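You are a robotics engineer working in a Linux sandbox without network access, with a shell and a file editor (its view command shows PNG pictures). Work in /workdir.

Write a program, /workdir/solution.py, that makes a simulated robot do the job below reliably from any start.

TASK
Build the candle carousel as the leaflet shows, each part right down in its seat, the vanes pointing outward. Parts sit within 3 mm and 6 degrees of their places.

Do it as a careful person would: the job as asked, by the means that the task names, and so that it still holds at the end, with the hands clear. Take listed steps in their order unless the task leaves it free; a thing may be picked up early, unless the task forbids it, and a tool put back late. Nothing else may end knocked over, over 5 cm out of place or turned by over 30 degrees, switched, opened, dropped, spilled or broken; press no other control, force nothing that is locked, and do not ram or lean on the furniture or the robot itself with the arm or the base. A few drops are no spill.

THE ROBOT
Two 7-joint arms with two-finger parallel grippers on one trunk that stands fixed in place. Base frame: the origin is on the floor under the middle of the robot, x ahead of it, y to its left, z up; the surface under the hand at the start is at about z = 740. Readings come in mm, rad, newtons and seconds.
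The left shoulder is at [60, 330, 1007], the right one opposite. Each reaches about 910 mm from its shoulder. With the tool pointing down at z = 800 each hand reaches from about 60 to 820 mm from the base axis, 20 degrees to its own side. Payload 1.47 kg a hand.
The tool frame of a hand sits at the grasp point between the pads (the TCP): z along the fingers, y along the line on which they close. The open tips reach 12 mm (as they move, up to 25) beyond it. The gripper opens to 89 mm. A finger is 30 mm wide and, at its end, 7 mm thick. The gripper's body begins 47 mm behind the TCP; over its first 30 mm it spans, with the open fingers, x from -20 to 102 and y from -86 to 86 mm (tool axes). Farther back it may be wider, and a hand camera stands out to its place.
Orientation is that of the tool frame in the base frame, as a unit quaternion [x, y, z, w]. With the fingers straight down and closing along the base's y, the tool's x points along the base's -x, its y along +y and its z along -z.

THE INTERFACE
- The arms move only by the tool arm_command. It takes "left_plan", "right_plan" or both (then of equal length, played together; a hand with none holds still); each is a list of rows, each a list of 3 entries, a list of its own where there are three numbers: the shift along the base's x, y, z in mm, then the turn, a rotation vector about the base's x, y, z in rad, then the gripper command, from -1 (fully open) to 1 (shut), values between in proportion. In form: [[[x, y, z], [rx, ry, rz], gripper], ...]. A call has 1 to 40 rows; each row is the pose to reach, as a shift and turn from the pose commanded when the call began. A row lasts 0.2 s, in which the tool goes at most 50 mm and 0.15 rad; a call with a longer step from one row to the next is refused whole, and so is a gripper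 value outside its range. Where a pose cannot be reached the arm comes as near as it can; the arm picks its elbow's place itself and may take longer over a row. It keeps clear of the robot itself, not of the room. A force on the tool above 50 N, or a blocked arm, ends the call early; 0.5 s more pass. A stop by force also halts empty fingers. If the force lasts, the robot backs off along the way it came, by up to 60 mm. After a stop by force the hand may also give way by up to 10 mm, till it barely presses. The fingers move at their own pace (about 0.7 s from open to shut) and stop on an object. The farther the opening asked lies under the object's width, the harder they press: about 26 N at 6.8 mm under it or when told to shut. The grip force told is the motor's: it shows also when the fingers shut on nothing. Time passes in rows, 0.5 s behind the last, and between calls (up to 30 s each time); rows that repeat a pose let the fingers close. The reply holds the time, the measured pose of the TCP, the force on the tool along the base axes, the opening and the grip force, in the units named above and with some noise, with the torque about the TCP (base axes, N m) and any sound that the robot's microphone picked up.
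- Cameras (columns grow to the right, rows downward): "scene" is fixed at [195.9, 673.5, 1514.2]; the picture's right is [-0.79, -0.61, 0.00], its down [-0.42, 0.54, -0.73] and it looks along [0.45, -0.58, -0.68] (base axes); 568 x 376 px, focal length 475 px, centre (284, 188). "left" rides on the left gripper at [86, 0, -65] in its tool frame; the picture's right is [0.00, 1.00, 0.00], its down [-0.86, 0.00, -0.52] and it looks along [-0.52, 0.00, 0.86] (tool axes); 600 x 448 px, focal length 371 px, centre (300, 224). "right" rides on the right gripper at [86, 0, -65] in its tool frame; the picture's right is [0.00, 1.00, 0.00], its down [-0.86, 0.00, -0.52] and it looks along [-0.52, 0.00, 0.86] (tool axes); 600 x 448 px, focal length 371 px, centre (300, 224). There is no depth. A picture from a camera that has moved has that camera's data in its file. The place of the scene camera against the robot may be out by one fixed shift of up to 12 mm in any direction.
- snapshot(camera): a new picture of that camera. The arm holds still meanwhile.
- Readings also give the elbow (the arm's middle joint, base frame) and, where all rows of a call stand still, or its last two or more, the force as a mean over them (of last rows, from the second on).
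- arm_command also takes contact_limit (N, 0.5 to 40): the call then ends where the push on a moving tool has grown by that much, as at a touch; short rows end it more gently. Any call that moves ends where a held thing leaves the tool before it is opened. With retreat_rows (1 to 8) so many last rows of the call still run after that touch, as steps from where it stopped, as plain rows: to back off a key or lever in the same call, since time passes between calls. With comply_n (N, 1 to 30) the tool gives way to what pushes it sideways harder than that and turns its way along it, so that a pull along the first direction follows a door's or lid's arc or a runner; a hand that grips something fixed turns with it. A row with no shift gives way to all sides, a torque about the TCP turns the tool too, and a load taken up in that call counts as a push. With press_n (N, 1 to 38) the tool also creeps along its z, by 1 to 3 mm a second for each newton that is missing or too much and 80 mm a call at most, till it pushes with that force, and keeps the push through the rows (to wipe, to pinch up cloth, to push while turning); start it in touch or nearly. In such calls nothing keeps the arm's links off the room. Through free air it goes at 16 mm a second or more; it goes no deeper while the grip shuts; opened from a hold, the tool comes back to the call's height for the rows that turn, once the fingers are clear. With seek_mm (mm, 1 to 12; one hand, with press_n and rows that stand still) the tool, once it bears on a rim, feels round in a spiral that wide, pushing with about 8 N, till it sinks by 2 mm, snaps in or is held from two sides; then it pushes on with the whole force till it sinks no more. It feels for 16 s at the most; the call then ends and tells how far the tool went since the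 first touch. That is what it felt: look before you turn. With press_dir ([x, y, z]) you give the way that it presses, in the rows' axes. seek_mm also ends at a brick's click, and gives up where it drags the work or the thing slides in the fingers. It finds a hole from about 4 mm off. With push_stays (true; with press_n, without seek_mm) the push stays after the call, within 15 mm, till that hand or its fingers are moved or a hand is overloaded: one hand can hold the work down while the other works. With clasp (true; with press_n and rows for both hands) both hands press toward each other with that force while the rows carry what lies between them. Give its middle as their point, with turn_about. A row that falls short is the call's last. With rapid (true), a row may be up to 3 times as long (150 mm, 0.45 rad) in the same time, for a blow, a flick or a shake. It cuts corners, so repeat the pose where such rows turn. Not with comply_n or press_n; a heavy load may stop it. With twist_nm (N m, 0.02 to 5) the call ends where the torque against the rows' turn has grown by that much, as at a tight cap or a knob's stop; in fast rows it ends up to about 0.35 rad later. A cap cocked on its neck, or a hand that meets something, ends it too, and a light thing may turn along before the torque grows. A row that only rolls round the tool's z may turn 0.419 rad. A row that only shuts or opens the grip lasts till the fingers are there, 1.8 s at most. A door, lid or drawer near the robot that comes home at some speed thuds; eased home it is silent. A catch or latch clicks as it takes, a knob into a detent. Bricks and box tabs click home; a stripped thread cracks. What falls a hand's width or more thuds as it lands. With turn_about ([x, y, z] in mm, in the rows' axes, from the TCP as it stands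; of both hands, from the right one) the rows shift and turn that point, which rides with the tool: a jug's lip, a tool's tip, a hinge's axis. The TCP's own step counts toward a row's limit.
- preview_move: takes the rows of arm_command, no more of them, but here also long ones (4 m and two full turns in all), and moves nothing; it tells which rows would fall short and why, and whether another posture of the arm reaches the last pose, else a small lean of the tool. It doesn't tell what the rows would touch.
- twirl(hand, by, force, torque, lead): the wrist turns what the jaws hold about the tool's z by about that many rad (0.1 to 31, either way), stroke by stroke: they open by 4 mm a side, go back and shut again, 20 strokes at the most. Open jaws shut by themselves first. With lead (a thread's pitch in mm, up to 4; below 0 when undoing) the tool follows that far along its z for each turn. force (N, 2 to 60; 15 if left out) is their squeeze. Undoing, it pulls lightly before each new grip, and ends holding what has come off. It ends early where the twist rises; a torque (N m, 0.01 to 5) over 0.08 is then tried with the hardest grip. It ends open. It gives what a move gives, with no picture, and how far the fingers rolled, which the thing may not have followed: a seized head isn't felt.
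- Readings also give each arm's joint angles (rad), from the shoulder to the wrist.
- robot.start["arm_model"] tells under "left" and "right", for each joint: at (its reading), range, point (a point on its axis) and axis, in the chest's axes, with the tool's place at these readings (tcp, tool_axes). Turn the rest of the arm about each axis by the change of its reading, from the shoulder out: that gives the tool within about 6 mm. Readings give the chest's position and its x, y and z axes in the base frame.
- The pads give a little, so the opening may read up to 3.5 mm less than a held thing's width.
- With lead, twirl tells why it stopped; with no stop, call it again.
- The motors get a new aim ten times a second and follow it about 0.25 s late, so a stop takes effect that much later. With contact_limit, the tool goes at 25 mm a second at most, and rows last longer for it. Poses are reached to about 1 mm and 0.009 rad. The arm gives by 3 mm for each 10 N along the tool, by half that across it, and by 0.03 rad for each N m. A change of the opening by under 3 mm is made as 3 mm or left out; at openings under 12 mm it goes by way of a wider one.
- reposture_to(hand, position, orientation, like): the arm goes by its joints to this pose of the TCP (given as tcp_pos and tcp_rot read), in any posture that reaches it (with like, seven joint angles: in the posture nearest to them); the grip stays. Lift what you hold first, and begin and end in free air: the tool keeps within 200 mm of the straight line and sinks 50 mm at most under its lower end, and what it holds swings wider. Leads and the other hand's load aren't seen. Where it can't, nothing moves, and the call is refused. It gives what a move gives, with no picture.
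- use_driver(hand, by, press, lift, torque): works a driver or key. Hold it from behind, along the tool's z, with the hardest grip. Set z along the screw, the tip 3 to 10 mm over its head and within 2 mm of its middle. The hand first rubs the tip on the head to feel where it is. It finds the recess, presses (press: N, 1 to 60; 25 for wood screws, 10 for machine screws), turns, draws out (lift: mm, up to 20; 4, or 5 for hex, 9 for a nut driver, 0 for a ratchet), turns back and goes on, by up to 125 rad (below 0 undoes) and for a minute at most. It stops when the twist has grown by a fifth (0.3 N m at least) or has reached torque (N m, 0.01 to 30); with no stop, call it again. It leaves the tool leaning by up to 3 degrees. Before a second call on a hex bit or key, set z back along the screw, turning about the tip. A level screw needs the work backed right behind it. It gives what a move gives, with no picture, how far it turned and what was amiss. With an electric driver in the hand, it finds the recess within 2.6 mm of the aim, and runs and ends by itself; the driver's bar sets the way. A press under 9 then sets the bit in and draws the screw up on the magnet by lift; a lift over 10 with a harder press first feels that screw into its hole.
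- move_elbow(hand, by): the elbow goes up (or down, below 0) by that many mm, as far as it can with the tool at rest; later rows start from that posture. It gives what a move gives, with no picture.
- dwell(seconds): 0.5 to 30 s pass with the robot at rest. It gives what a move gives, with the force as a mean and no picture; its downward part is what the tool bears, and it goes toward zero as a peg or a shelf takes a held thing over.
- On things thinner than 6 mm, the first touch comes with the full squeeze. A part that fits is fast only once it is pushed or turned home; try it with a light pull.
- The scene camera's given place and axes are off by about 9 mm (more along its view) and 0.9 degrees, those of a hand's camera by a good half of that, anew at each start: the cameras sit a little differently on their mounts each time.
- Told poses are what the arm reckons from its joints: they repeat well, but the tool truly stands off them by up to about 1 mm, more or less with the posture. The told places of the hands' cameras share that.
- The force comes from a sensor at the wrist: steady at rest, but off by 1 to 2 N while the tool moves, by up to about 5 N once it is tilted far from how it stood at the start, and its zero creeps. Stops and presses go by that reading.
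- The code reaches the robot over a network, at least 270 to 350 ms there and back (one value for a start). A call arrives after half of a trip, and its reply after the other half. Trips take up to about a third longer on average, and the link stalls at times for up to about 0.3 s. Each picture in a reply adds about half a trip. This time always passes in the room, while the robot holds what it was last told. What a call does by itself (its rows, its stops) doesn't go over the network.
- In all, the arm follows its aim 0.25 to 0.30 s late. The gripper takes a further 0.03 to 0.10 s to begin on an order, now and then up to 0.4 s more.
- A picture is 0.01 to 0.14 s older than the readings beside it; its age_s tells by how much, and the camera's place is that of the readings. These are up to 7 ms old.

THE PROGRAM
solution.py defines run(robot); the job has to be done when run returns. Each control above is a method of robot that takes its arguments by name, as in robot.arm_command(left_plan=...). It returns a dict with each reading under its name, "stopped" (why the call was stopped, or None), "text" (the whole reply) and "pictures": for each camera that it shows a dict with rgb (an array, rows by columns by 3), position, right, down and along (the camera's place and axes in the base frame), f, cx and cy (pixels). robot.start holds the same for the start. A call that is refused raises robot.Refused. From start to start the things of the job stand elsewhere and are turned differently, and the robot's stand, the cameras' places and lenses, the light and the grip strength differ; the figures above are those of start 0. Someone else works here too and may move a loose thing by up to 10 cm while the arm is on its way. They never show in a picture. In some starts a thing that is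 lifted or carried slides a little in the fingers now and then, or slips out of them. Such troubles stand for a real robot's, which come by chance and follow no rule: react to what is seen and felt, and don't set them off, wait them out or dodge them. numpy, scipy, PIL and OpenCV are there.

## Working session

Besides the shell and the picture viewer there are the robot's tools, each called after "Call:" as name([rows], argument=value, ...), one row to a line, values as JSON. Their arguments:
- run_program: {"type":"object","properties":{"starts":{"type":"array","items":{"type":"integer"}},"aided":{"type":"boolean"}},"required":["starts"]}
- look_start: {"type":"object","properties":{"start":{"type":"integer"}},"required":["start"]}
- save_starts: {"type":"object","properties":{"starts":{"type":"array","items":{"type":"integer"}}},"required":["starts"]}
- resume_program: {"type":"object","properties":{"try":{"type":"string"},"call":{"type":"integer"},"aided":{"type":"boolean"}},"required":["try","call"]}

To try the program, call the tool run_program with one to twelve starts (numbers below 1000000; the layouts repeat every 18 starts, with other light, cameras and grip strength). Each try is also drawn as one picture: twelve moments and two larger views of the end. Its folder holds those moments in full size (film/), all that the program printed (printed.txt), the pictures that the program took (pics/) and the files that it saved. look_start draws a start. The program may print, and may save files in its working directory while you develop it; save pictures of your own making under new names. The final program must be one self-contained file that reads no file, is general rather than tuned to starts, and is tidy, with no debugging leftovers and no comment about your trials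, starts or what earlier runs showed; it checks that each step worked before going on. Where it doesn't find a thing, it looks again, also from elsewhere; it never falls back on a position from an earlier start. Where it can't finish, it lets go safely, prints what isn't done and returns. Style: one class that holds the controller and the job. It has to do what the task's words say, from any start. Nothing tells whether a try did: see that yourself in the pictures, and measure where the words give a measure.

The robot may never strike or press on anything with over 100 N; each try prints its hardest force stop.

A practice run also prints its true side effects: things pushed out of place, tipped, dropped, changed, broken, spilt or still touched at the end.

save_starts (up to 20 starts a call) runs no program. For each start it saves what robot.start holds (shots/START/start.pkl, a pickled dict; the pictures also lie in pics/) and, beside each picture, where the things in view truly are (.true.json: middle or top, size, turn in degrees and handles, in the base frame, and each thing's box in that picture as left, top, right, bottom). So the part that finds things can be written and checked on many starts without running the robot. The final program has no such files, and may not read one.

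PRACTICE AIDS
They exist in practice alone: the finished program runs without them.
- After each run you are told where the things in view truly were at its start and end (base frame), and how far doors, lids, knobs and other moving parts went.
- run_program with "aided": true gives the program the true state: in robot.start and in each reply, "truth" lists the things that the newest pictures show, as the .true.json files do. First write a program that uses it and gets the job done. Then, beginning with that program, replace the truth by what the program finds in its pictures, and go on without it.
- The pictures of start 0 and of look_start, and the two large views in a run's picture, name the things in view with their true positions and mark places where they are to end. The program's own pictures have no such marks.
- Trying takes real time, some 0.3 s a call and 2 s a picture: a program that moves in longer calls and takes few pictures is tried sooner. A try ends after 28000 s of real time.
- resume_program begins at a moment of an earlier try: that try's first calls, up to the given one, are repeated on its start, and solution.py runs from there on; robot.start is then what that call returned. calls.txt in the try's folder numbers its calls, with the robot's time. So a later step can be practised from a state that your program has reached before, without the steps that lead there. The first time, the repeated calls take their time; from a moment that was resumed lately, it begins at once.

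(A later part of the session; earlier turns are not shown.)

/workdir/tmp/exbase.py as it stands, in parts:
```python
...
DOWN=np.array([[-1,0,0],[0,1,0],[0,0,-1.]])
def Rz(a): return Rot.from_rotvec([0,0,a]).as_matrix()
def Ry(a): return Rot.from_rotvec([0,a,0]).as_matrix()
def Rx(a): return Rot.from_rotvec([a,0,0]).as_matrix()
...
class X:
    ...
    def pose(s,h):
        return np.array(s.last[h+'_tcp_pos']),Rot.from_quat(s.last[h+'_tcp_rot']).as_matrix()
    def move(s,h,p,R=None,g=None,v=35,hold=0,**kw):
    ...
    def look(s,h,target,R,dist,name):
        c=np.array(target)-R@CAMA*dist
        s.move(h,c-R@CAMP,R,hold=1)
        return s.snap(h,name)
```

Call:
run_program(starts=[0], aided=true)

```text
start 0: the program ran to its end; ended at 19 s after 16 calls; force stops 0; side effects: none; picture: runs/004_start0/film.png
truly, at the start (base frame, mm): carousel base middle [667.0, -84.0, 760.0], turned 82.0 degrees; carousel turntable middle [580.0, 193.0, 756.0], turned -100.0 degrees; little fir tree middle [383.0, 59.0, 768.0], turned -62.0 degrees; little fir tree middle [728.0, 295.0, 768.0], turned 70.0 degrees; little fir tree middle [743.0, 173.0, 768.0], turned 177.0 degrees; carousel pillar middle [673.0, 185.0, 830.0], turned -90.0 degrees; carousel pillar middle [673.0, 125.0, 830.0], turned -90.0 degrees; cross beam middle [675.0, 443.0, 747.0], turned -141.0 degrees; brass spindle middle [674.0, 243.0, 826.0], turned -90.0 degrees; carousel candle middle [508.0, -475.0, 778.0], turned -90.0 degrees; carousel candle middle [558.0, -475.0, 778.0], turned -90.0 degrees; carousel candle middle [608.0, -475.0, 778.0], turned -90.0 degrees; carousel candle middle [658.0, -475.0, 778.0], turned -90.0 degrees; vane hub middle [807.0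, 260.0, 748.0], turned -130.0 degrees; carousel vane middle [431.0, -83.0, 747.0], turned -163.0 degrees; carousel vane middle [490.0, -315.0, 762.0], turned 0.0 degrees
truly, at the end (base frame, mm): carousel base middle [667.0, -84.0, 760.0], turned 82.0 degrees; carousel turntable middle [580.0, 193.0, 756.0], turned -100.0 degrees; little fir tree middle [383.0, 59.0, 768.0], turned -62.0 degrees; little fir tree middle [728.0, 295.0, 768.0], turned 70.0 degrees; little fir tree middle [743.0, 173.0, 768.0], turned 177.0 degrees; carousel pillar middle [673.0, 185.0, 830.0], turned -90.0 degrees; carousel pillar middle [673.0, 125.0, 830.0], turned -90.0 degrees; cross beam middle [675.0, 443.0, 747.0], turned -141.0 degrees; brass spindle middle [674.0, 243.0, 826.0], turned -90.0 degrees; carousel candle middle [508.0, -475.0, 778.0], turned -90.0 degrees; carousel candle middle [558.0, -475.0, 778.0], turned -90.0 degrees; carousel candle middle [608.0, -475.0, 778.0], turned -90.0 degrees; carousel candle middle [658.0, -475.0, 778.0], turned -90.0 degrees; vane hub middle [807.0, 260.0, 748.0], turned -130.0 degrees; carousel vane middle [431.0, -83.0, 747.0], turned -163.0 degrees; carousel vane middle [490.0, -315.0, 762.0], turned 0.0 degrees
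move right [ 380 -400 1100] err [-0.8 -0.5 -0.2] [0. 0. 0.] None [] 2.1
move left [ 699.   -10.  1001.7] err [-0.3 -0.2 -0. ] [0.004 0.005 0.001] None [] 4.9
move left [ 860.6   90.  1020.2] err [-4.6 -0.8 -1.1] [-0.004 -0.001  0.001] None [] 7.8
move left [802.1  90.  890.2] err [-0.4 -1.   0.7] [-0.004 -0.002  0.001] None [] 10.3
move left [ 860.6  -10.  1020.2] err [-21.2  35.  -45.4] [ 0.003  0.001 -0.001] None [] 12.6
move left [ 860.6 -110.  1020.2] err [-21.  133.9 -44.8] [ 0.003 -0.002 -0.001] None [] 14.1
move left [ 811.1 -110.   910.2] err [ 24.8 124.2  60.5] [ 0.001 -0.004 -0.004] None [] 15.6
move left [811.1 -10.  910.2] err [ 0.3  0.3 -0.7] [-0.001 -0.001 -0.004] None [] 17.8
dict_keys(['stopped', 'text', 'taken', 'truth', 'pictures']) taken
/workdir/runs/004_start0 ['.link', 'leaf6.pkl', 'solution.py', 'leaf2.pkl', 'leaf1.pkl', 'leaf4.pkl', 'leaf5.pkl', 'printed.txt', 'leaf0.pkl', 'pics', 'leaf3.pkl']
```

```bash
cd /workdir; python3 - <<'E'
import pickle,numpy as np,cv2
from PIL import Image
ims=[pickle.load(open(f'runs/004_start0/leaf{i}.pkl','rb'))[0]['rgb'][::-1,::-1] for i in range(7)]
Image.fromarray(cv2.resize(ims[0],None,fx=2.5,fy=2.5,interpolation=cv2.INTER_CUBIC)).save('tmp/a.png')
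Image.fromarray(cv2.resize(np.vstack([np.hstack([ims[1],ims[3]]),np.hstack([ims[2],ims[6]])]),None,fx=1.6,fy=1.6,interpolation=cv2.INTER_CUBIC)).save('tmp/b.png')
E
```

```text
(no output)
```

View /workdir/tmp/a.png

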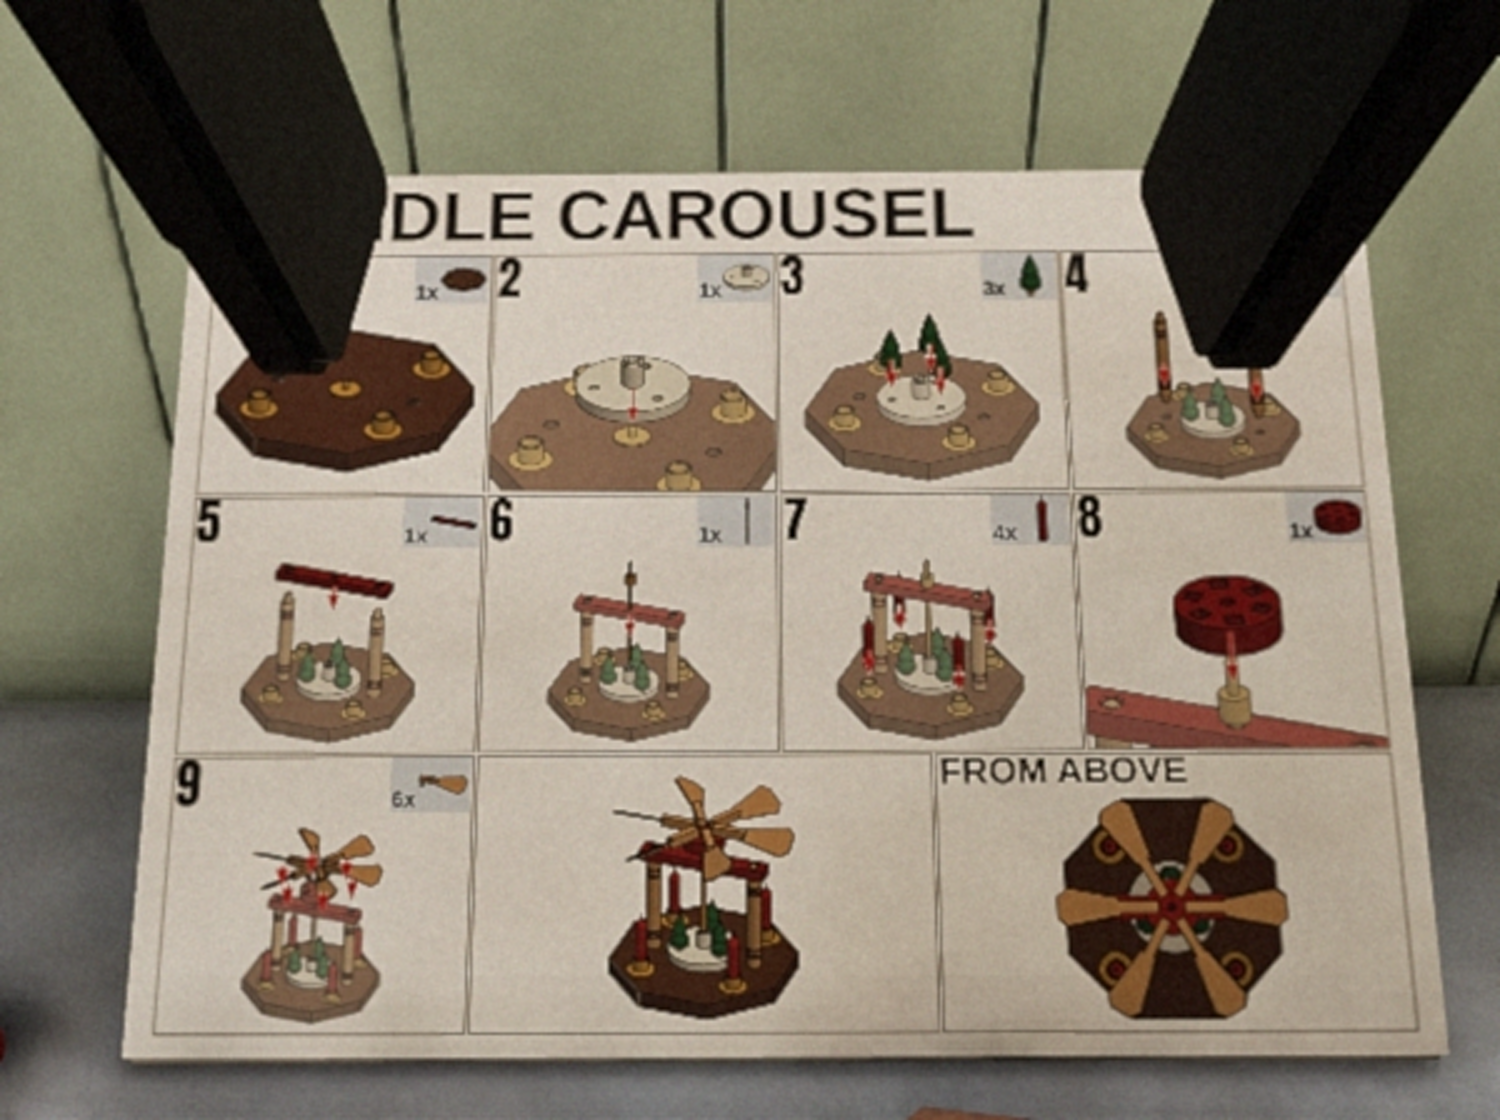

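View /workdir/tmp/b.png

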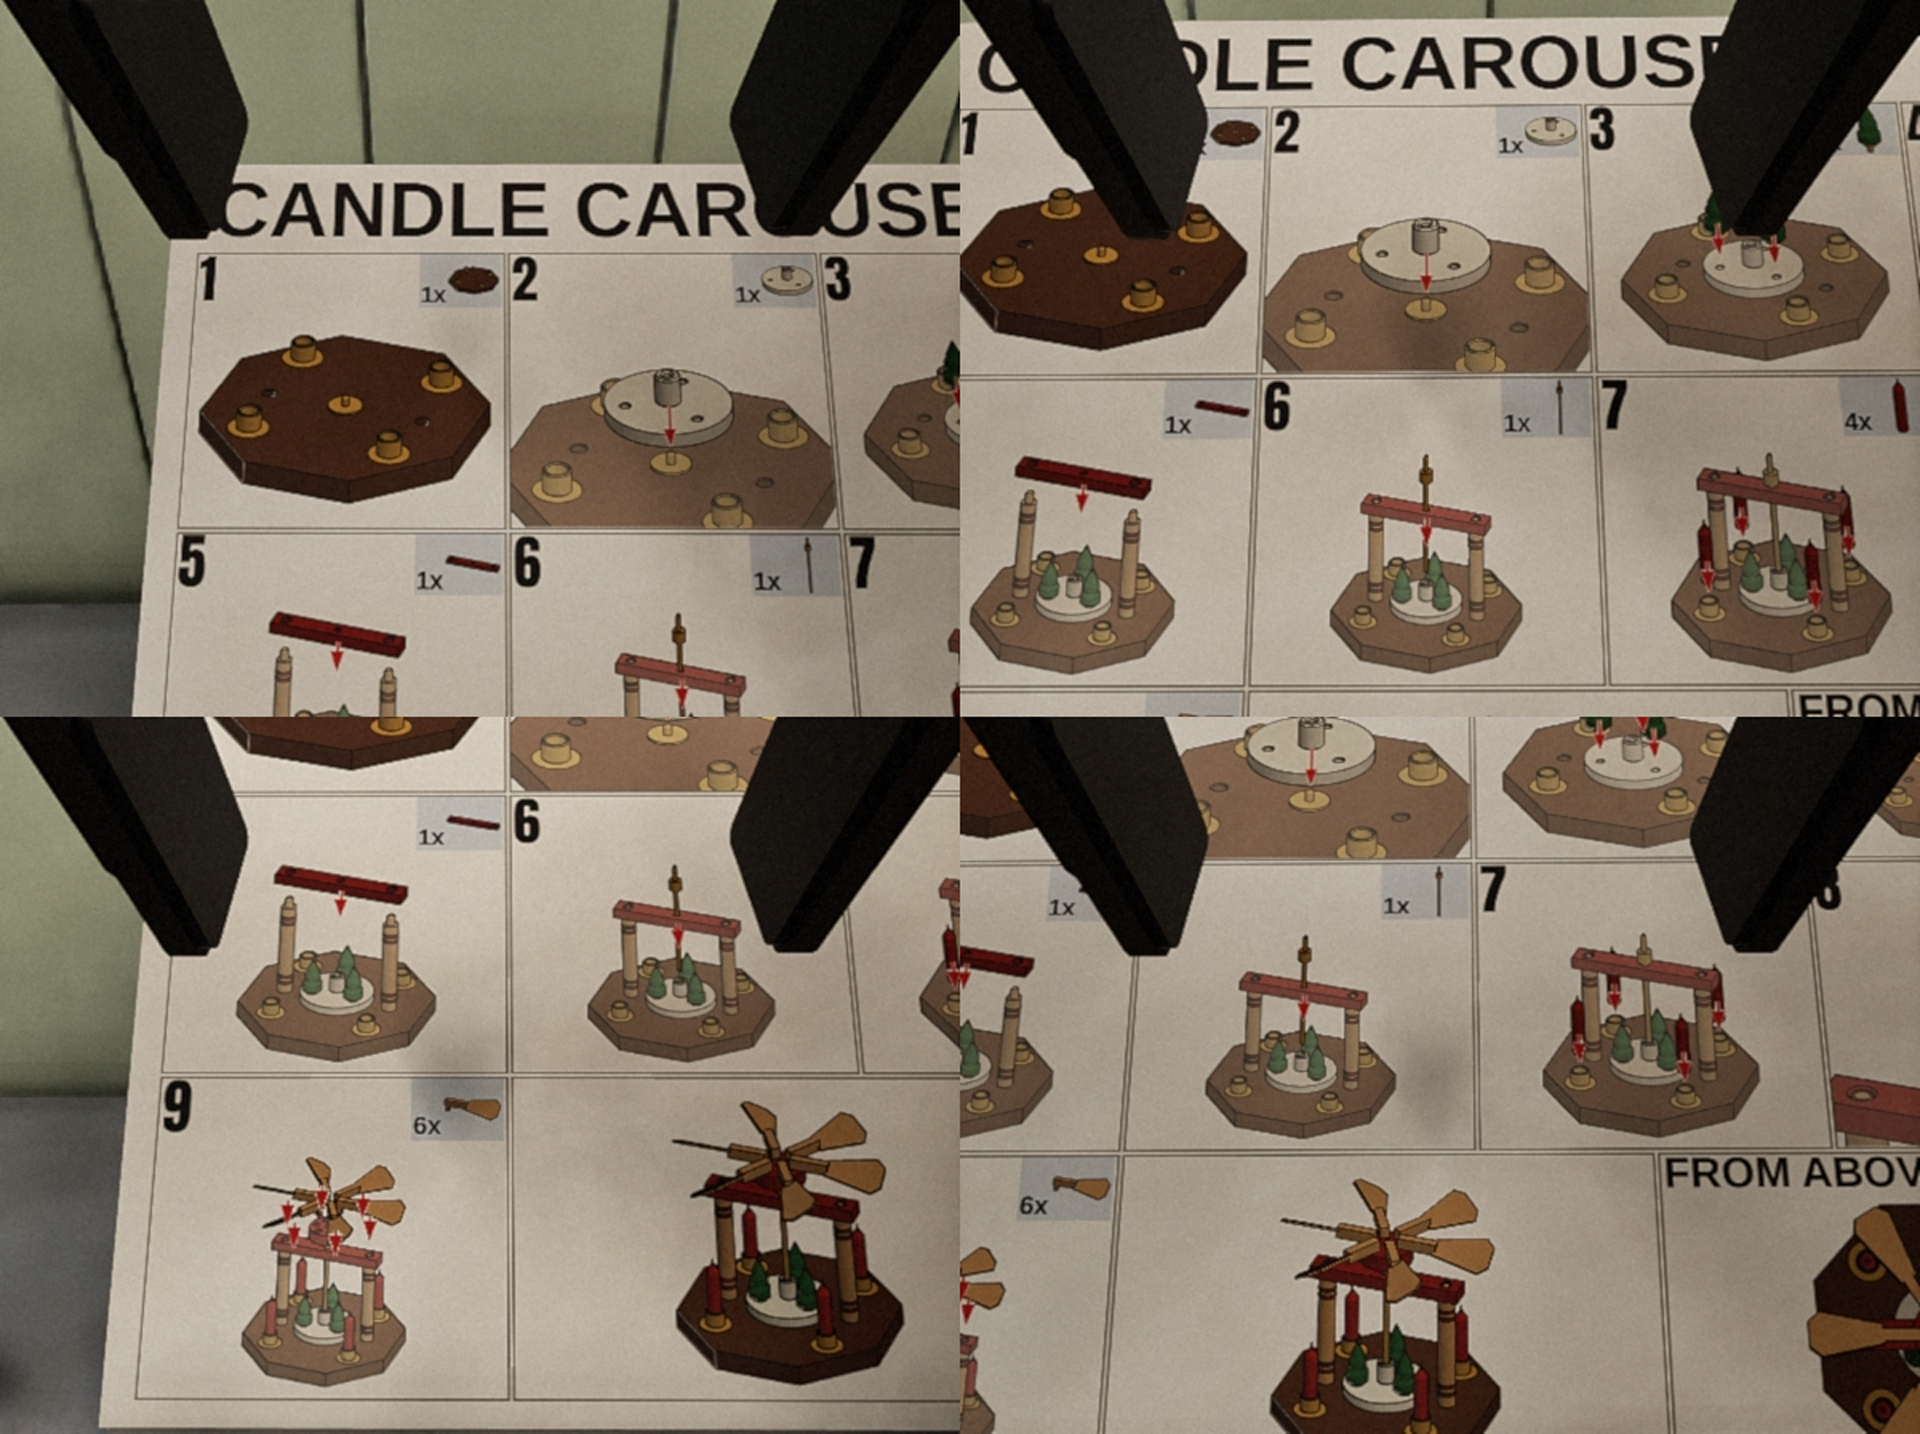

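```bash
cd /workdir
sed -i "s/^        print('move',h.*/        if np.linalg.norm(p1-p)>3 or s.last['stopped']: print('move',h,np.round(p,1),'err',np.round(p1-p,1),s.last['stopped'])/" tmp/exbase.py
cat tmp/exbase.py > solution.py; cat >> solution.py <<'E'
def run(robot):
    x=X(robot)
    x.move('left',[380,400,1100])
    h='right'
    def view(h,t,yaw,pitch,dist,name,roll=0):
        R=Rz(np.radians(yaw))@Ry(-np.radians(pitch))@Rx(np.radians(roll))@DOWN
        x.look(h,t,R,dist,name)
    B=[533,-20,760]
    for i,(yaw,pitch,dist,roll) in enumerate([(0,0,330,0),(0,-28,300,0),(0,15,260,0),(45,0,260,0),(90,0,260,0),(135,0,300,0),(170,-10,300,0),(90,-28,260,0),(45,-10,240,20),(0,-10,240,-20),(-30,0,260,0),(0,0,170,0)]):
        view(h,B,yaw,pitch,dist,f'rb{i}',roll)
    x.move(h,[450,-100,950])
    for k,V in enumerate([[351,-69,747],[464,-274,747],[440,-265+70,762]]):
        if k==2: V=[440,-265,762]
        for i,(yaw,pitch,dist) in enumerate([(0,-28,190),(0,10,170),(60,10,170),(120,10,170),(170,10,170)]):
            if k==2: break
            view(h,V,yaw,pitch,dist,f'v{k}_{i}')
        x.move(h,x.pose(h)[0]+[0,0,80])
    V=[600,-195,762]
    for i,(yaw,pitch,dist) in enumerate([(170,10,190),(120,15,190),(60,15,190),(0,-28,210),(0,20,190)]):
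        view(h,V,yaw,pitch,dist,f'v2_{i}')
    x.move(h,[450,-300,950])
    for i,(yaw,pitch,dist) in enumerate([(0,-28,240),(0,15,220),(-30,20,220)]):
        view(h,[508,-425,780],yaw,pitch,dist,f'c_{i}')
    x.move(h,[380,-400,1100],DOWN)
    h='left'
    for i,(yaw,pitch,dist,roll) in enumerate([(0,0,330,0),(0,-28,300,0),(0,15,260,0),(-45,0,260,0),(-90,0,300,0),(-90,-28,290,0),(-45,-10,260,20),(0,-10,260,-20),(30,0,280,0)]):
        view(h,B,yaw,pitch,dist,f'lb{i}',roll)
    x.move(h,[430,150,980],DOWN)
    for i,(yaw,pitch,dist) in enumerate([(0,-28,200),(0,0,170),(0,25,180),(-60,10,180)]):
        view(h,[459,189,756],yaw,pitch,dist,f'tt{i}')
    for i,(yaw,pitch,dist) in enumerate([(0,0,170),(0,30,170),(60,20,170)]):
        view(h,[478,335,768],yaw,pitch,dist,f'tr{i}')
    for i,(yaw,pitch,dist) in enumerate([(0,-28,230),(0,0,200),(60,10,200)]):
        view(h,[553,462,750],yaw,pitch,dist,f'bm{i}')
    x.move(h,[430,300,980],DOWN)
    for i,(t,yaw,pitch,dist) in enumerate([([623,235,860],0,35,230),([623,235,790],0,35,230),([623,280,890],0,30,180),([623,235,890],0,0,200)]):
        view(h,t,yaw,pitch,dist,f'pl{i}')
E
```

```text
(no output)
```

Call:
run_program(starts=[17], aided=true)

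```text
start 17: the program ran to its end; ended at 159 s after 115 calls; force stops 0; side effects: none; picture: runs/005_start17/film.png
truly, at the start (base frame, mm): carousel base middle [533.0, -20.0, 760.0], turned -90.0 degrees; carousel turntable middle [459.0, 189.0, 756.0], turned -75.0 degrees; little fir tree middle [373.0, 437.0, 768.0], turned -48.0 degrees; little fir tree middle [570.0, 152.0, 768.0], turned -126.0 degrees; little fir tree middle [478.0, 335.0, 768.0], turned -10.0 degrees; carousel pillar middle [623.0, 235.0, 830.0], turned -90.0 degrees; carousel pillar middle [623.0, 175.0, 830.0], turned -90.0 degrees; cross beam middle [553.0, 462.0, 747.0], turned -7.0 degrees; brass spindle middle [624.0, 293.0, 826.0], turned -90.0 degrees; carousel candle middle [458.0, -425.0, 778.0], turned -90.0 degrees; carousel candle middle [508.0, -425.0, 778.0], turned -90.0 degrees; carousel candle middle [558.0, -425.0, 778.0], turned -90.0 degrees; carousel candle middle [608.0, -425.0, 778.0], turned -90.0 degrees; vane hub middle [670.0, 151.0, 748.0], turned 52.0 degrees; carousel vane middle [351.0, -69.0, 747.0], turned 115.0 degrees; carousel vane middle [464.0, -274.0, 747.0], turned 1.0 degrees
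truly, at the end (base frame, mm): carousel base middle [533.0, -20.0, 760.0], turned -90.0 degrees; carousel turntable middle [459.0, 189.0, 756.0], turned -75.0 degrees; little fir tree middle [373.0, 437.0, 768.0], turned -48.0 degrees; little fir tree middle [570.0, 152.0, 768.0], turned -126.0 degrees; little fir tree middle [478.0, 335.0, 768.0], turned -10.0 degrees; carousel pillar middle [623.0, 235.0, 830.0], turned -90.0 degrees; carousel pillar middle [623.0, 175.0, 830.0], turned -90.0 degrees; cross beam middle [553.0, 462.0, 747.0], turned -7.0 degrees; brass spindle middle [624.0, 293.0, 826.0], turned -90.0 degrees; carousel candle middle [458.0, -425.0, 778.0], turned -90.0 degrees; carousel candle middle [508.0, -425.0, 778.0], turned -90.0 degrees; carousel candle middle [558.0, -425.0, 778.0], turned -90.0 degrees; carousel candle middle [608.0, -425.0, 778.0], turned -90.0 degrees; vane hub middle [670.0, 151.0, 748.0], turned 52.0 degrees; carousel vane middle [351.0, -69.0, 747.0], turned 115.0 degrees; carousel vane middle [464.0, -274.0, 747.0], turned 1.0 degrees
move right [561.9 -20.  961.8] err [-5.6  0.8  2.2] None
move right [533.  -68.5 917.5] err [-14.5   5.4  -0.7] None
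move right [582.  -69.  951.7] err [-63.8   6.3 -34.9] None
move right [567.4 -26.1 960.8] err [-49.2 -36.6 -44. ] None
move right [533.   11.1 921.8] err [-14.8 -73.8  -5. ] None
move right [359.  -82.8 825.9] err [-8.7 -0.2  0.3] None
move right [366.7 -71.8 825.9] err [-16.5 -11.2   0.2] None
move right [ 472.  -287.8  825.9] err [-17.2   2.   -0.9] None
move right [ 479.7 -276.8  825.9] err [-24.9  -9.   -0.9] None
move right [ 628.6 -200.1  856. ] err [-161.2  -78.3  118.7] None
move right [ 618.6 -227.2  853.1] err [-151.3  -51.7  121.1] None
move right [ 581.4 -227.2  853.1] err [-111.9  -50.5  119.1] None
move left [561.9 -20.  961.8] err [-15.5   1.2   1.8] None
move left [533.   49.2 951.7] err [-13.8 -13.8 -14. ] None
move left [533.  -49.4 951.8] err [-14.3  83.8 -14.3] None
```

```bash
cd /workdir; python3 - <<'E'
import pickle,numpy as np,glob,os
from scipy.spatial.transform import Rotation as Rot
fs=sorted(glob.glob('runs/005_start17/*.pkl'),key=os.path.getmtime)
names=[f'rb{i}' for i in range(12)]+[f'v{k}_{i}' for k in range(3) for i in range(5)]+[f'lb{i}' for i in range(9)]
for n in names:
    pic,r,t=pickle.load(open(f'runs/005_start17/{n}.pkl','rb'))
    h='left' if n[0]=='l' else 'right'
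    R=Rot.from_quat(r[h+'_tcp_rot']).as_matrix()
    yaw=np.degrees(np.arctan2(-R[0,1],R[1,1]))
    print(n,r[h+'_tcp_pos'],round(yaw),r[h+'_joint angles'],r[h+'_elbow'],[l.split(':')[1] for l in r['text'].split('\n') if 'allow' in l], [l for l in r['text'].split('\n') if not l.startswith(('left','right','chest','time'))])
E
```

```text
rb0 [448.4, -20.0, 976.9] 0 [1.112, 0.094, -0.456, 1.909, 0.044, 1.148, -2.501] [114.1, -272.9, 1294.0] [' [5.585, -0.524]'] []
rb1 [556.3, -19.2, 964.0] 0 [0.564, 0.99, -0.339, 0.564, 0.475, 2.04, -2.705] [298.9, -198.9, 1126.1] [' [5.76, -0.349]'] []
rb2 [445.3, -20.6, 899.1] 0 [1.34, 0.059, -0.618, 2.255, -0.222, 0.658, -2.25] [103.1, -279.2, 1296.9] [' [6.109, -0.698]'] []
rb3 [499.7, -54.4, 917.3] 45 [-0.436, 0.428, 1.126, 1.911, -0.442, 1.077, -3.056] [208.8, -346.8, 1264.0] [' [6.283, -0.349]'] []
rb4 [518.5, -63.1, 916.8] 71 [-0.445, 1.639, 2.025, 1.768, -1.55, 2.026, -3.061] [345.9, -414.1, 1010.1] [' [6.109, 0.0]'] []
rb5 [518.2, -62.7, 916.8] 71 [-0.443, 1.637, 2.023, 1.768, -1.548, 2.026, -3.061] [346.0, -413.0, 1011.0] [' [6.109, 0.0]'] []
rb6 [518.2, -62.7, 916.8] 71 [-0.443, 1.637, 2.025, 1.768, -1.548, 2.026, -3.061] [346.0, -413.0, 1011.0] [' [6.109, 0.0]'] []
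rb7 [518.2, -62.7, 916.8] 71 [-0.443, 1.637, 2.025, 1.768, -1.548, 2.026, -3.061] [346.0, -413.0, 1011.0] [' [6.109, 0.0]'] []
rb8 [555.9, -64.2, 896.8] 41 [-0.297, 1.642, 2.023, 1.269, -1.365, 2.07, -2.793] [355.1, -371.0, 1009.0] [' [6.283, -0.175]'] []
rb9 [518.9, 28.5, 896.2] 4 [0.175, 1.391, 1.74, 0.981, -1.496, 2.197, -1.99] [333.0, -229.1, 1068.0] [' [5.061, -1.047]'] []
rb10 [490.7, 3.1, 917.8] -30 [-0.305, 1.562, 1.965, 1.705, -1.503, 1.958, -1.203] [353.9, -372.1, 1030.0] [' [4.189, -1.745]'] []
rb11 [531.2, -20.0, 840.5] 0 [-0.375, 1.672, 1.857, 1.703, -1.632, 1.868, -1.836] [351.1, -390.0, 992.0] [' [4.887, -1.222]'] []
v0_0 [385.5, -68.3, 838.4] 1 [-0.565, 1.709, 1.796, 1.899, -1.129, 1.929, -1.684] [334.1, -443.1, 978.0] [' [5.585, -1.396]'] []
v0_1 [335.2, -68.9, 826.1] 0 [-0.737, 1.62, 1.789, 2.536, -1.593, 1.77, -1.367] [312.0, -489.0, 1004.1] [' [4.363, -1.571]'] []
v0_2 [343.0, -82.7, 826.1] 60 [-0.923, 1.73, 1.768, 2.581, -1.587, 1.667, -2.55] [277.0, -531.0, 970.9] [' [5.585, -0.349]'] []
v0_3 [350.3, -83.0, 826.2] 86 [-0.906, 1.861, 1.791, 2.525, -1.583, 1.759, -3.06] [276.2, -522.0, 934.9] [' [6.109, 0.0]'] []
v0_4 [350.2, -83.0, 826.1] 86 [-0.904, 1.859, 1.791, 2.525, -1.583, 1.759, -3.058] [276.2, -522.0, 934.9] [' [6.109, 0.0]'] []
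v1_0 [500.0, -273.9, 838.5] 0 [-0.897, 1.515, 1.703, 1.693, -1.115, 2.011, -2.231] [282.9, -526.1, 1029.8] [' [5.934, -0.873]'] []
v1_1 [448.0, -273.9, 826.6] 0 [-1.414, 1.623, 1.765, 2.531, -1.597, 1.649, -2.035] [155.9, -612.1, 1002.0] [' [5.061, -0.873]'] []
v1_2 [454.8, -285.8, 825.0] 52 [-1.47, 1.778, 1.77, 2.471, -1.564, 1.682, -3.06] [141.0, -612.0, 956.1] [' [6.109, 0.0]'] []
v1_3 [454.8, -285.8, 825.0] 52 [-1.47, 1.778, 1.77, 2.473, -1.564, 1.682, -3.058] [141.0, -611.9, 957.1] [' [6.109, 0.0]'] []
v1_4 [454.8, -285.8, 825.0] 52 [-1.47, 1.778, 1.77, 2.473, -1.564, 1.682, -3.058] [141.0, -611.9, 957.1] [' [6.109, 0.0]'] []
v2_0 [467.4, -278.4, 974.7] 61 [-0.813, 2.054, 2.519, 2.187, -1.534, 2.421, -3.067] [273.9, -511.9, 907.9] [' [6.109, 0.0]'] []
v2_1 [467.3, -278.9, 974.2] 60 [-0.813, 2.054, 2.519, 2.182, -1.529, 2.419, -3.061] [273.9, -511.9, 907.9] [' [6.109, 0.0]'] []
v2_2 [469.5, -277.7, 972.2] 60 [-0.813, 2.058, 2.512, 2.18, -1.538, 2.416, -3.065] [273.9, -510.9, 908.1] [' [6.109, 0.0]'] []
v2_3 [632.9, -193.2, 873.5] 0 [-0.042, 1.445, 1.848, 0.447, -1.532, 2.246, -2.628] [351.2, -290.9, 1058.0] [' [5.76, -0.349]'] []
v2_4 [555.3, -196.2, 849.0] 0 [-1.012, 1.712, 1.799, 2.251, -1.869, 1.707, -1.983] [258.0, -550.1, 977.9] [' [5.061, -1.047]'] []
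lb0 [447.8, -20.6, 977.1] 0 [1.018, 0.176, -0.307, 1.803, 0.058, 1.169, -2.449] [126.1, 252.0, 1287.0] [' [0.524, -6.109]'] []
lb1 [546.4, -18.8, 963.6] 0 [0.604, 0.981, -0.258, 0.567, 0.419, 1.979, -2.632] [291.1, 187.1, 1128.0] [' [0.524, -5.76]'] []
lb2 [445.8, -20.6, 900.5] 0 [1.246, 0.148, -0.464, 2.143, -0.188, 0.691, -2.21] [111.0, 252.9, 1290.1] [' [0.873, -6.109]'] []
lb3 [498.4, 14.3, 917.1] -45 [-0.157, 0.41, 0.894, 1.829, -0.365, 1.072, -3.051] [211.8, 312.9, 1262.9] [' [0.349, -6.283]'] []
lb4 [519.2, 35.5, 937.7] -71 [-0.372, 1.532, 1.993, 1.667, -1.484, 1.984, -3.06] [349.0, 390.9, 1040.1] [' [0.0, -6.109]'] []
lb5 [518.7, 34.4, 937.5] -71 [-0.33, 1.599, 2.058, 1.66, -1.555, 2.065, -3.056] [353.0, 381.1, 1024.1] [' [0.0, -6.109]'] []
lb6 [478.6, -43.3, 914.7] -49 [0.063, 1.429, 1.848, 1.428, -1.642, 2.215, -2.519] [344.1, 261.8, 1061.9] [' [0.524, -5.585]'] []
lb7 [511.3, 34.6, 914.5] 4 [-0.536, 1.78, 2.035, 1.777, -1.398, 1.789, -1.845] [335.0, 439.2, 968.9] [' [1.222, -5.76]'] []
lb8 [482.1, -49.7, 933.6] 30 [-0.175, 1.454, 1.909, 1.569, -1.445, 1.913, -1.18] [353.0, 332.1, 1059.1] [' [1.745, -4.712]'] []
```

```bash
cd /workdir; cat > tmp/show.py <<'E'
import pickle,numpy as np,cv2,sys
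from PIL import Image
def show(d,names,out,cols=3,crop=None,sc=1.0):
    ims=[]
    for n in names:
        im=pickle.load(open(f'{d}/{n}.pkl','rb'))[0]['rgb']
        if crop: im=im[crop[1]:crop[3],crop[0]:crop[2]]
        im=cv2.resize(im,None,fx=sc,fy=sc,interpolation=cv2.INTER_CUBIC).copy()
        cv2.putText(im,n,(5,20),0,0.6,(255,255,0),2); ims.append(im)
    while len(ims)%cols: ims.append(ims[0]*0)
    Image.fromarray(np.vstack([np.hstack(ims[i:i+cols]) for i in range(0,len(ims),cols)])).save(out)
E
cd tmp; python3 -c "
from show import *
d='../runs/005_start17'
show(d,['v0_0','v0_1','v0_2','v0_3','v1_0','v1_1','v1_2','v2_3','v2_4'],'a.png',3,(150,110,450,330),2)
show(d,['rb11','tt1','tt2','tr1','bm1','c_1','pl0','pl1','pl2'],'b.png',3,(100,60,500,380),1.5)
"
```

```text
(no output)
```

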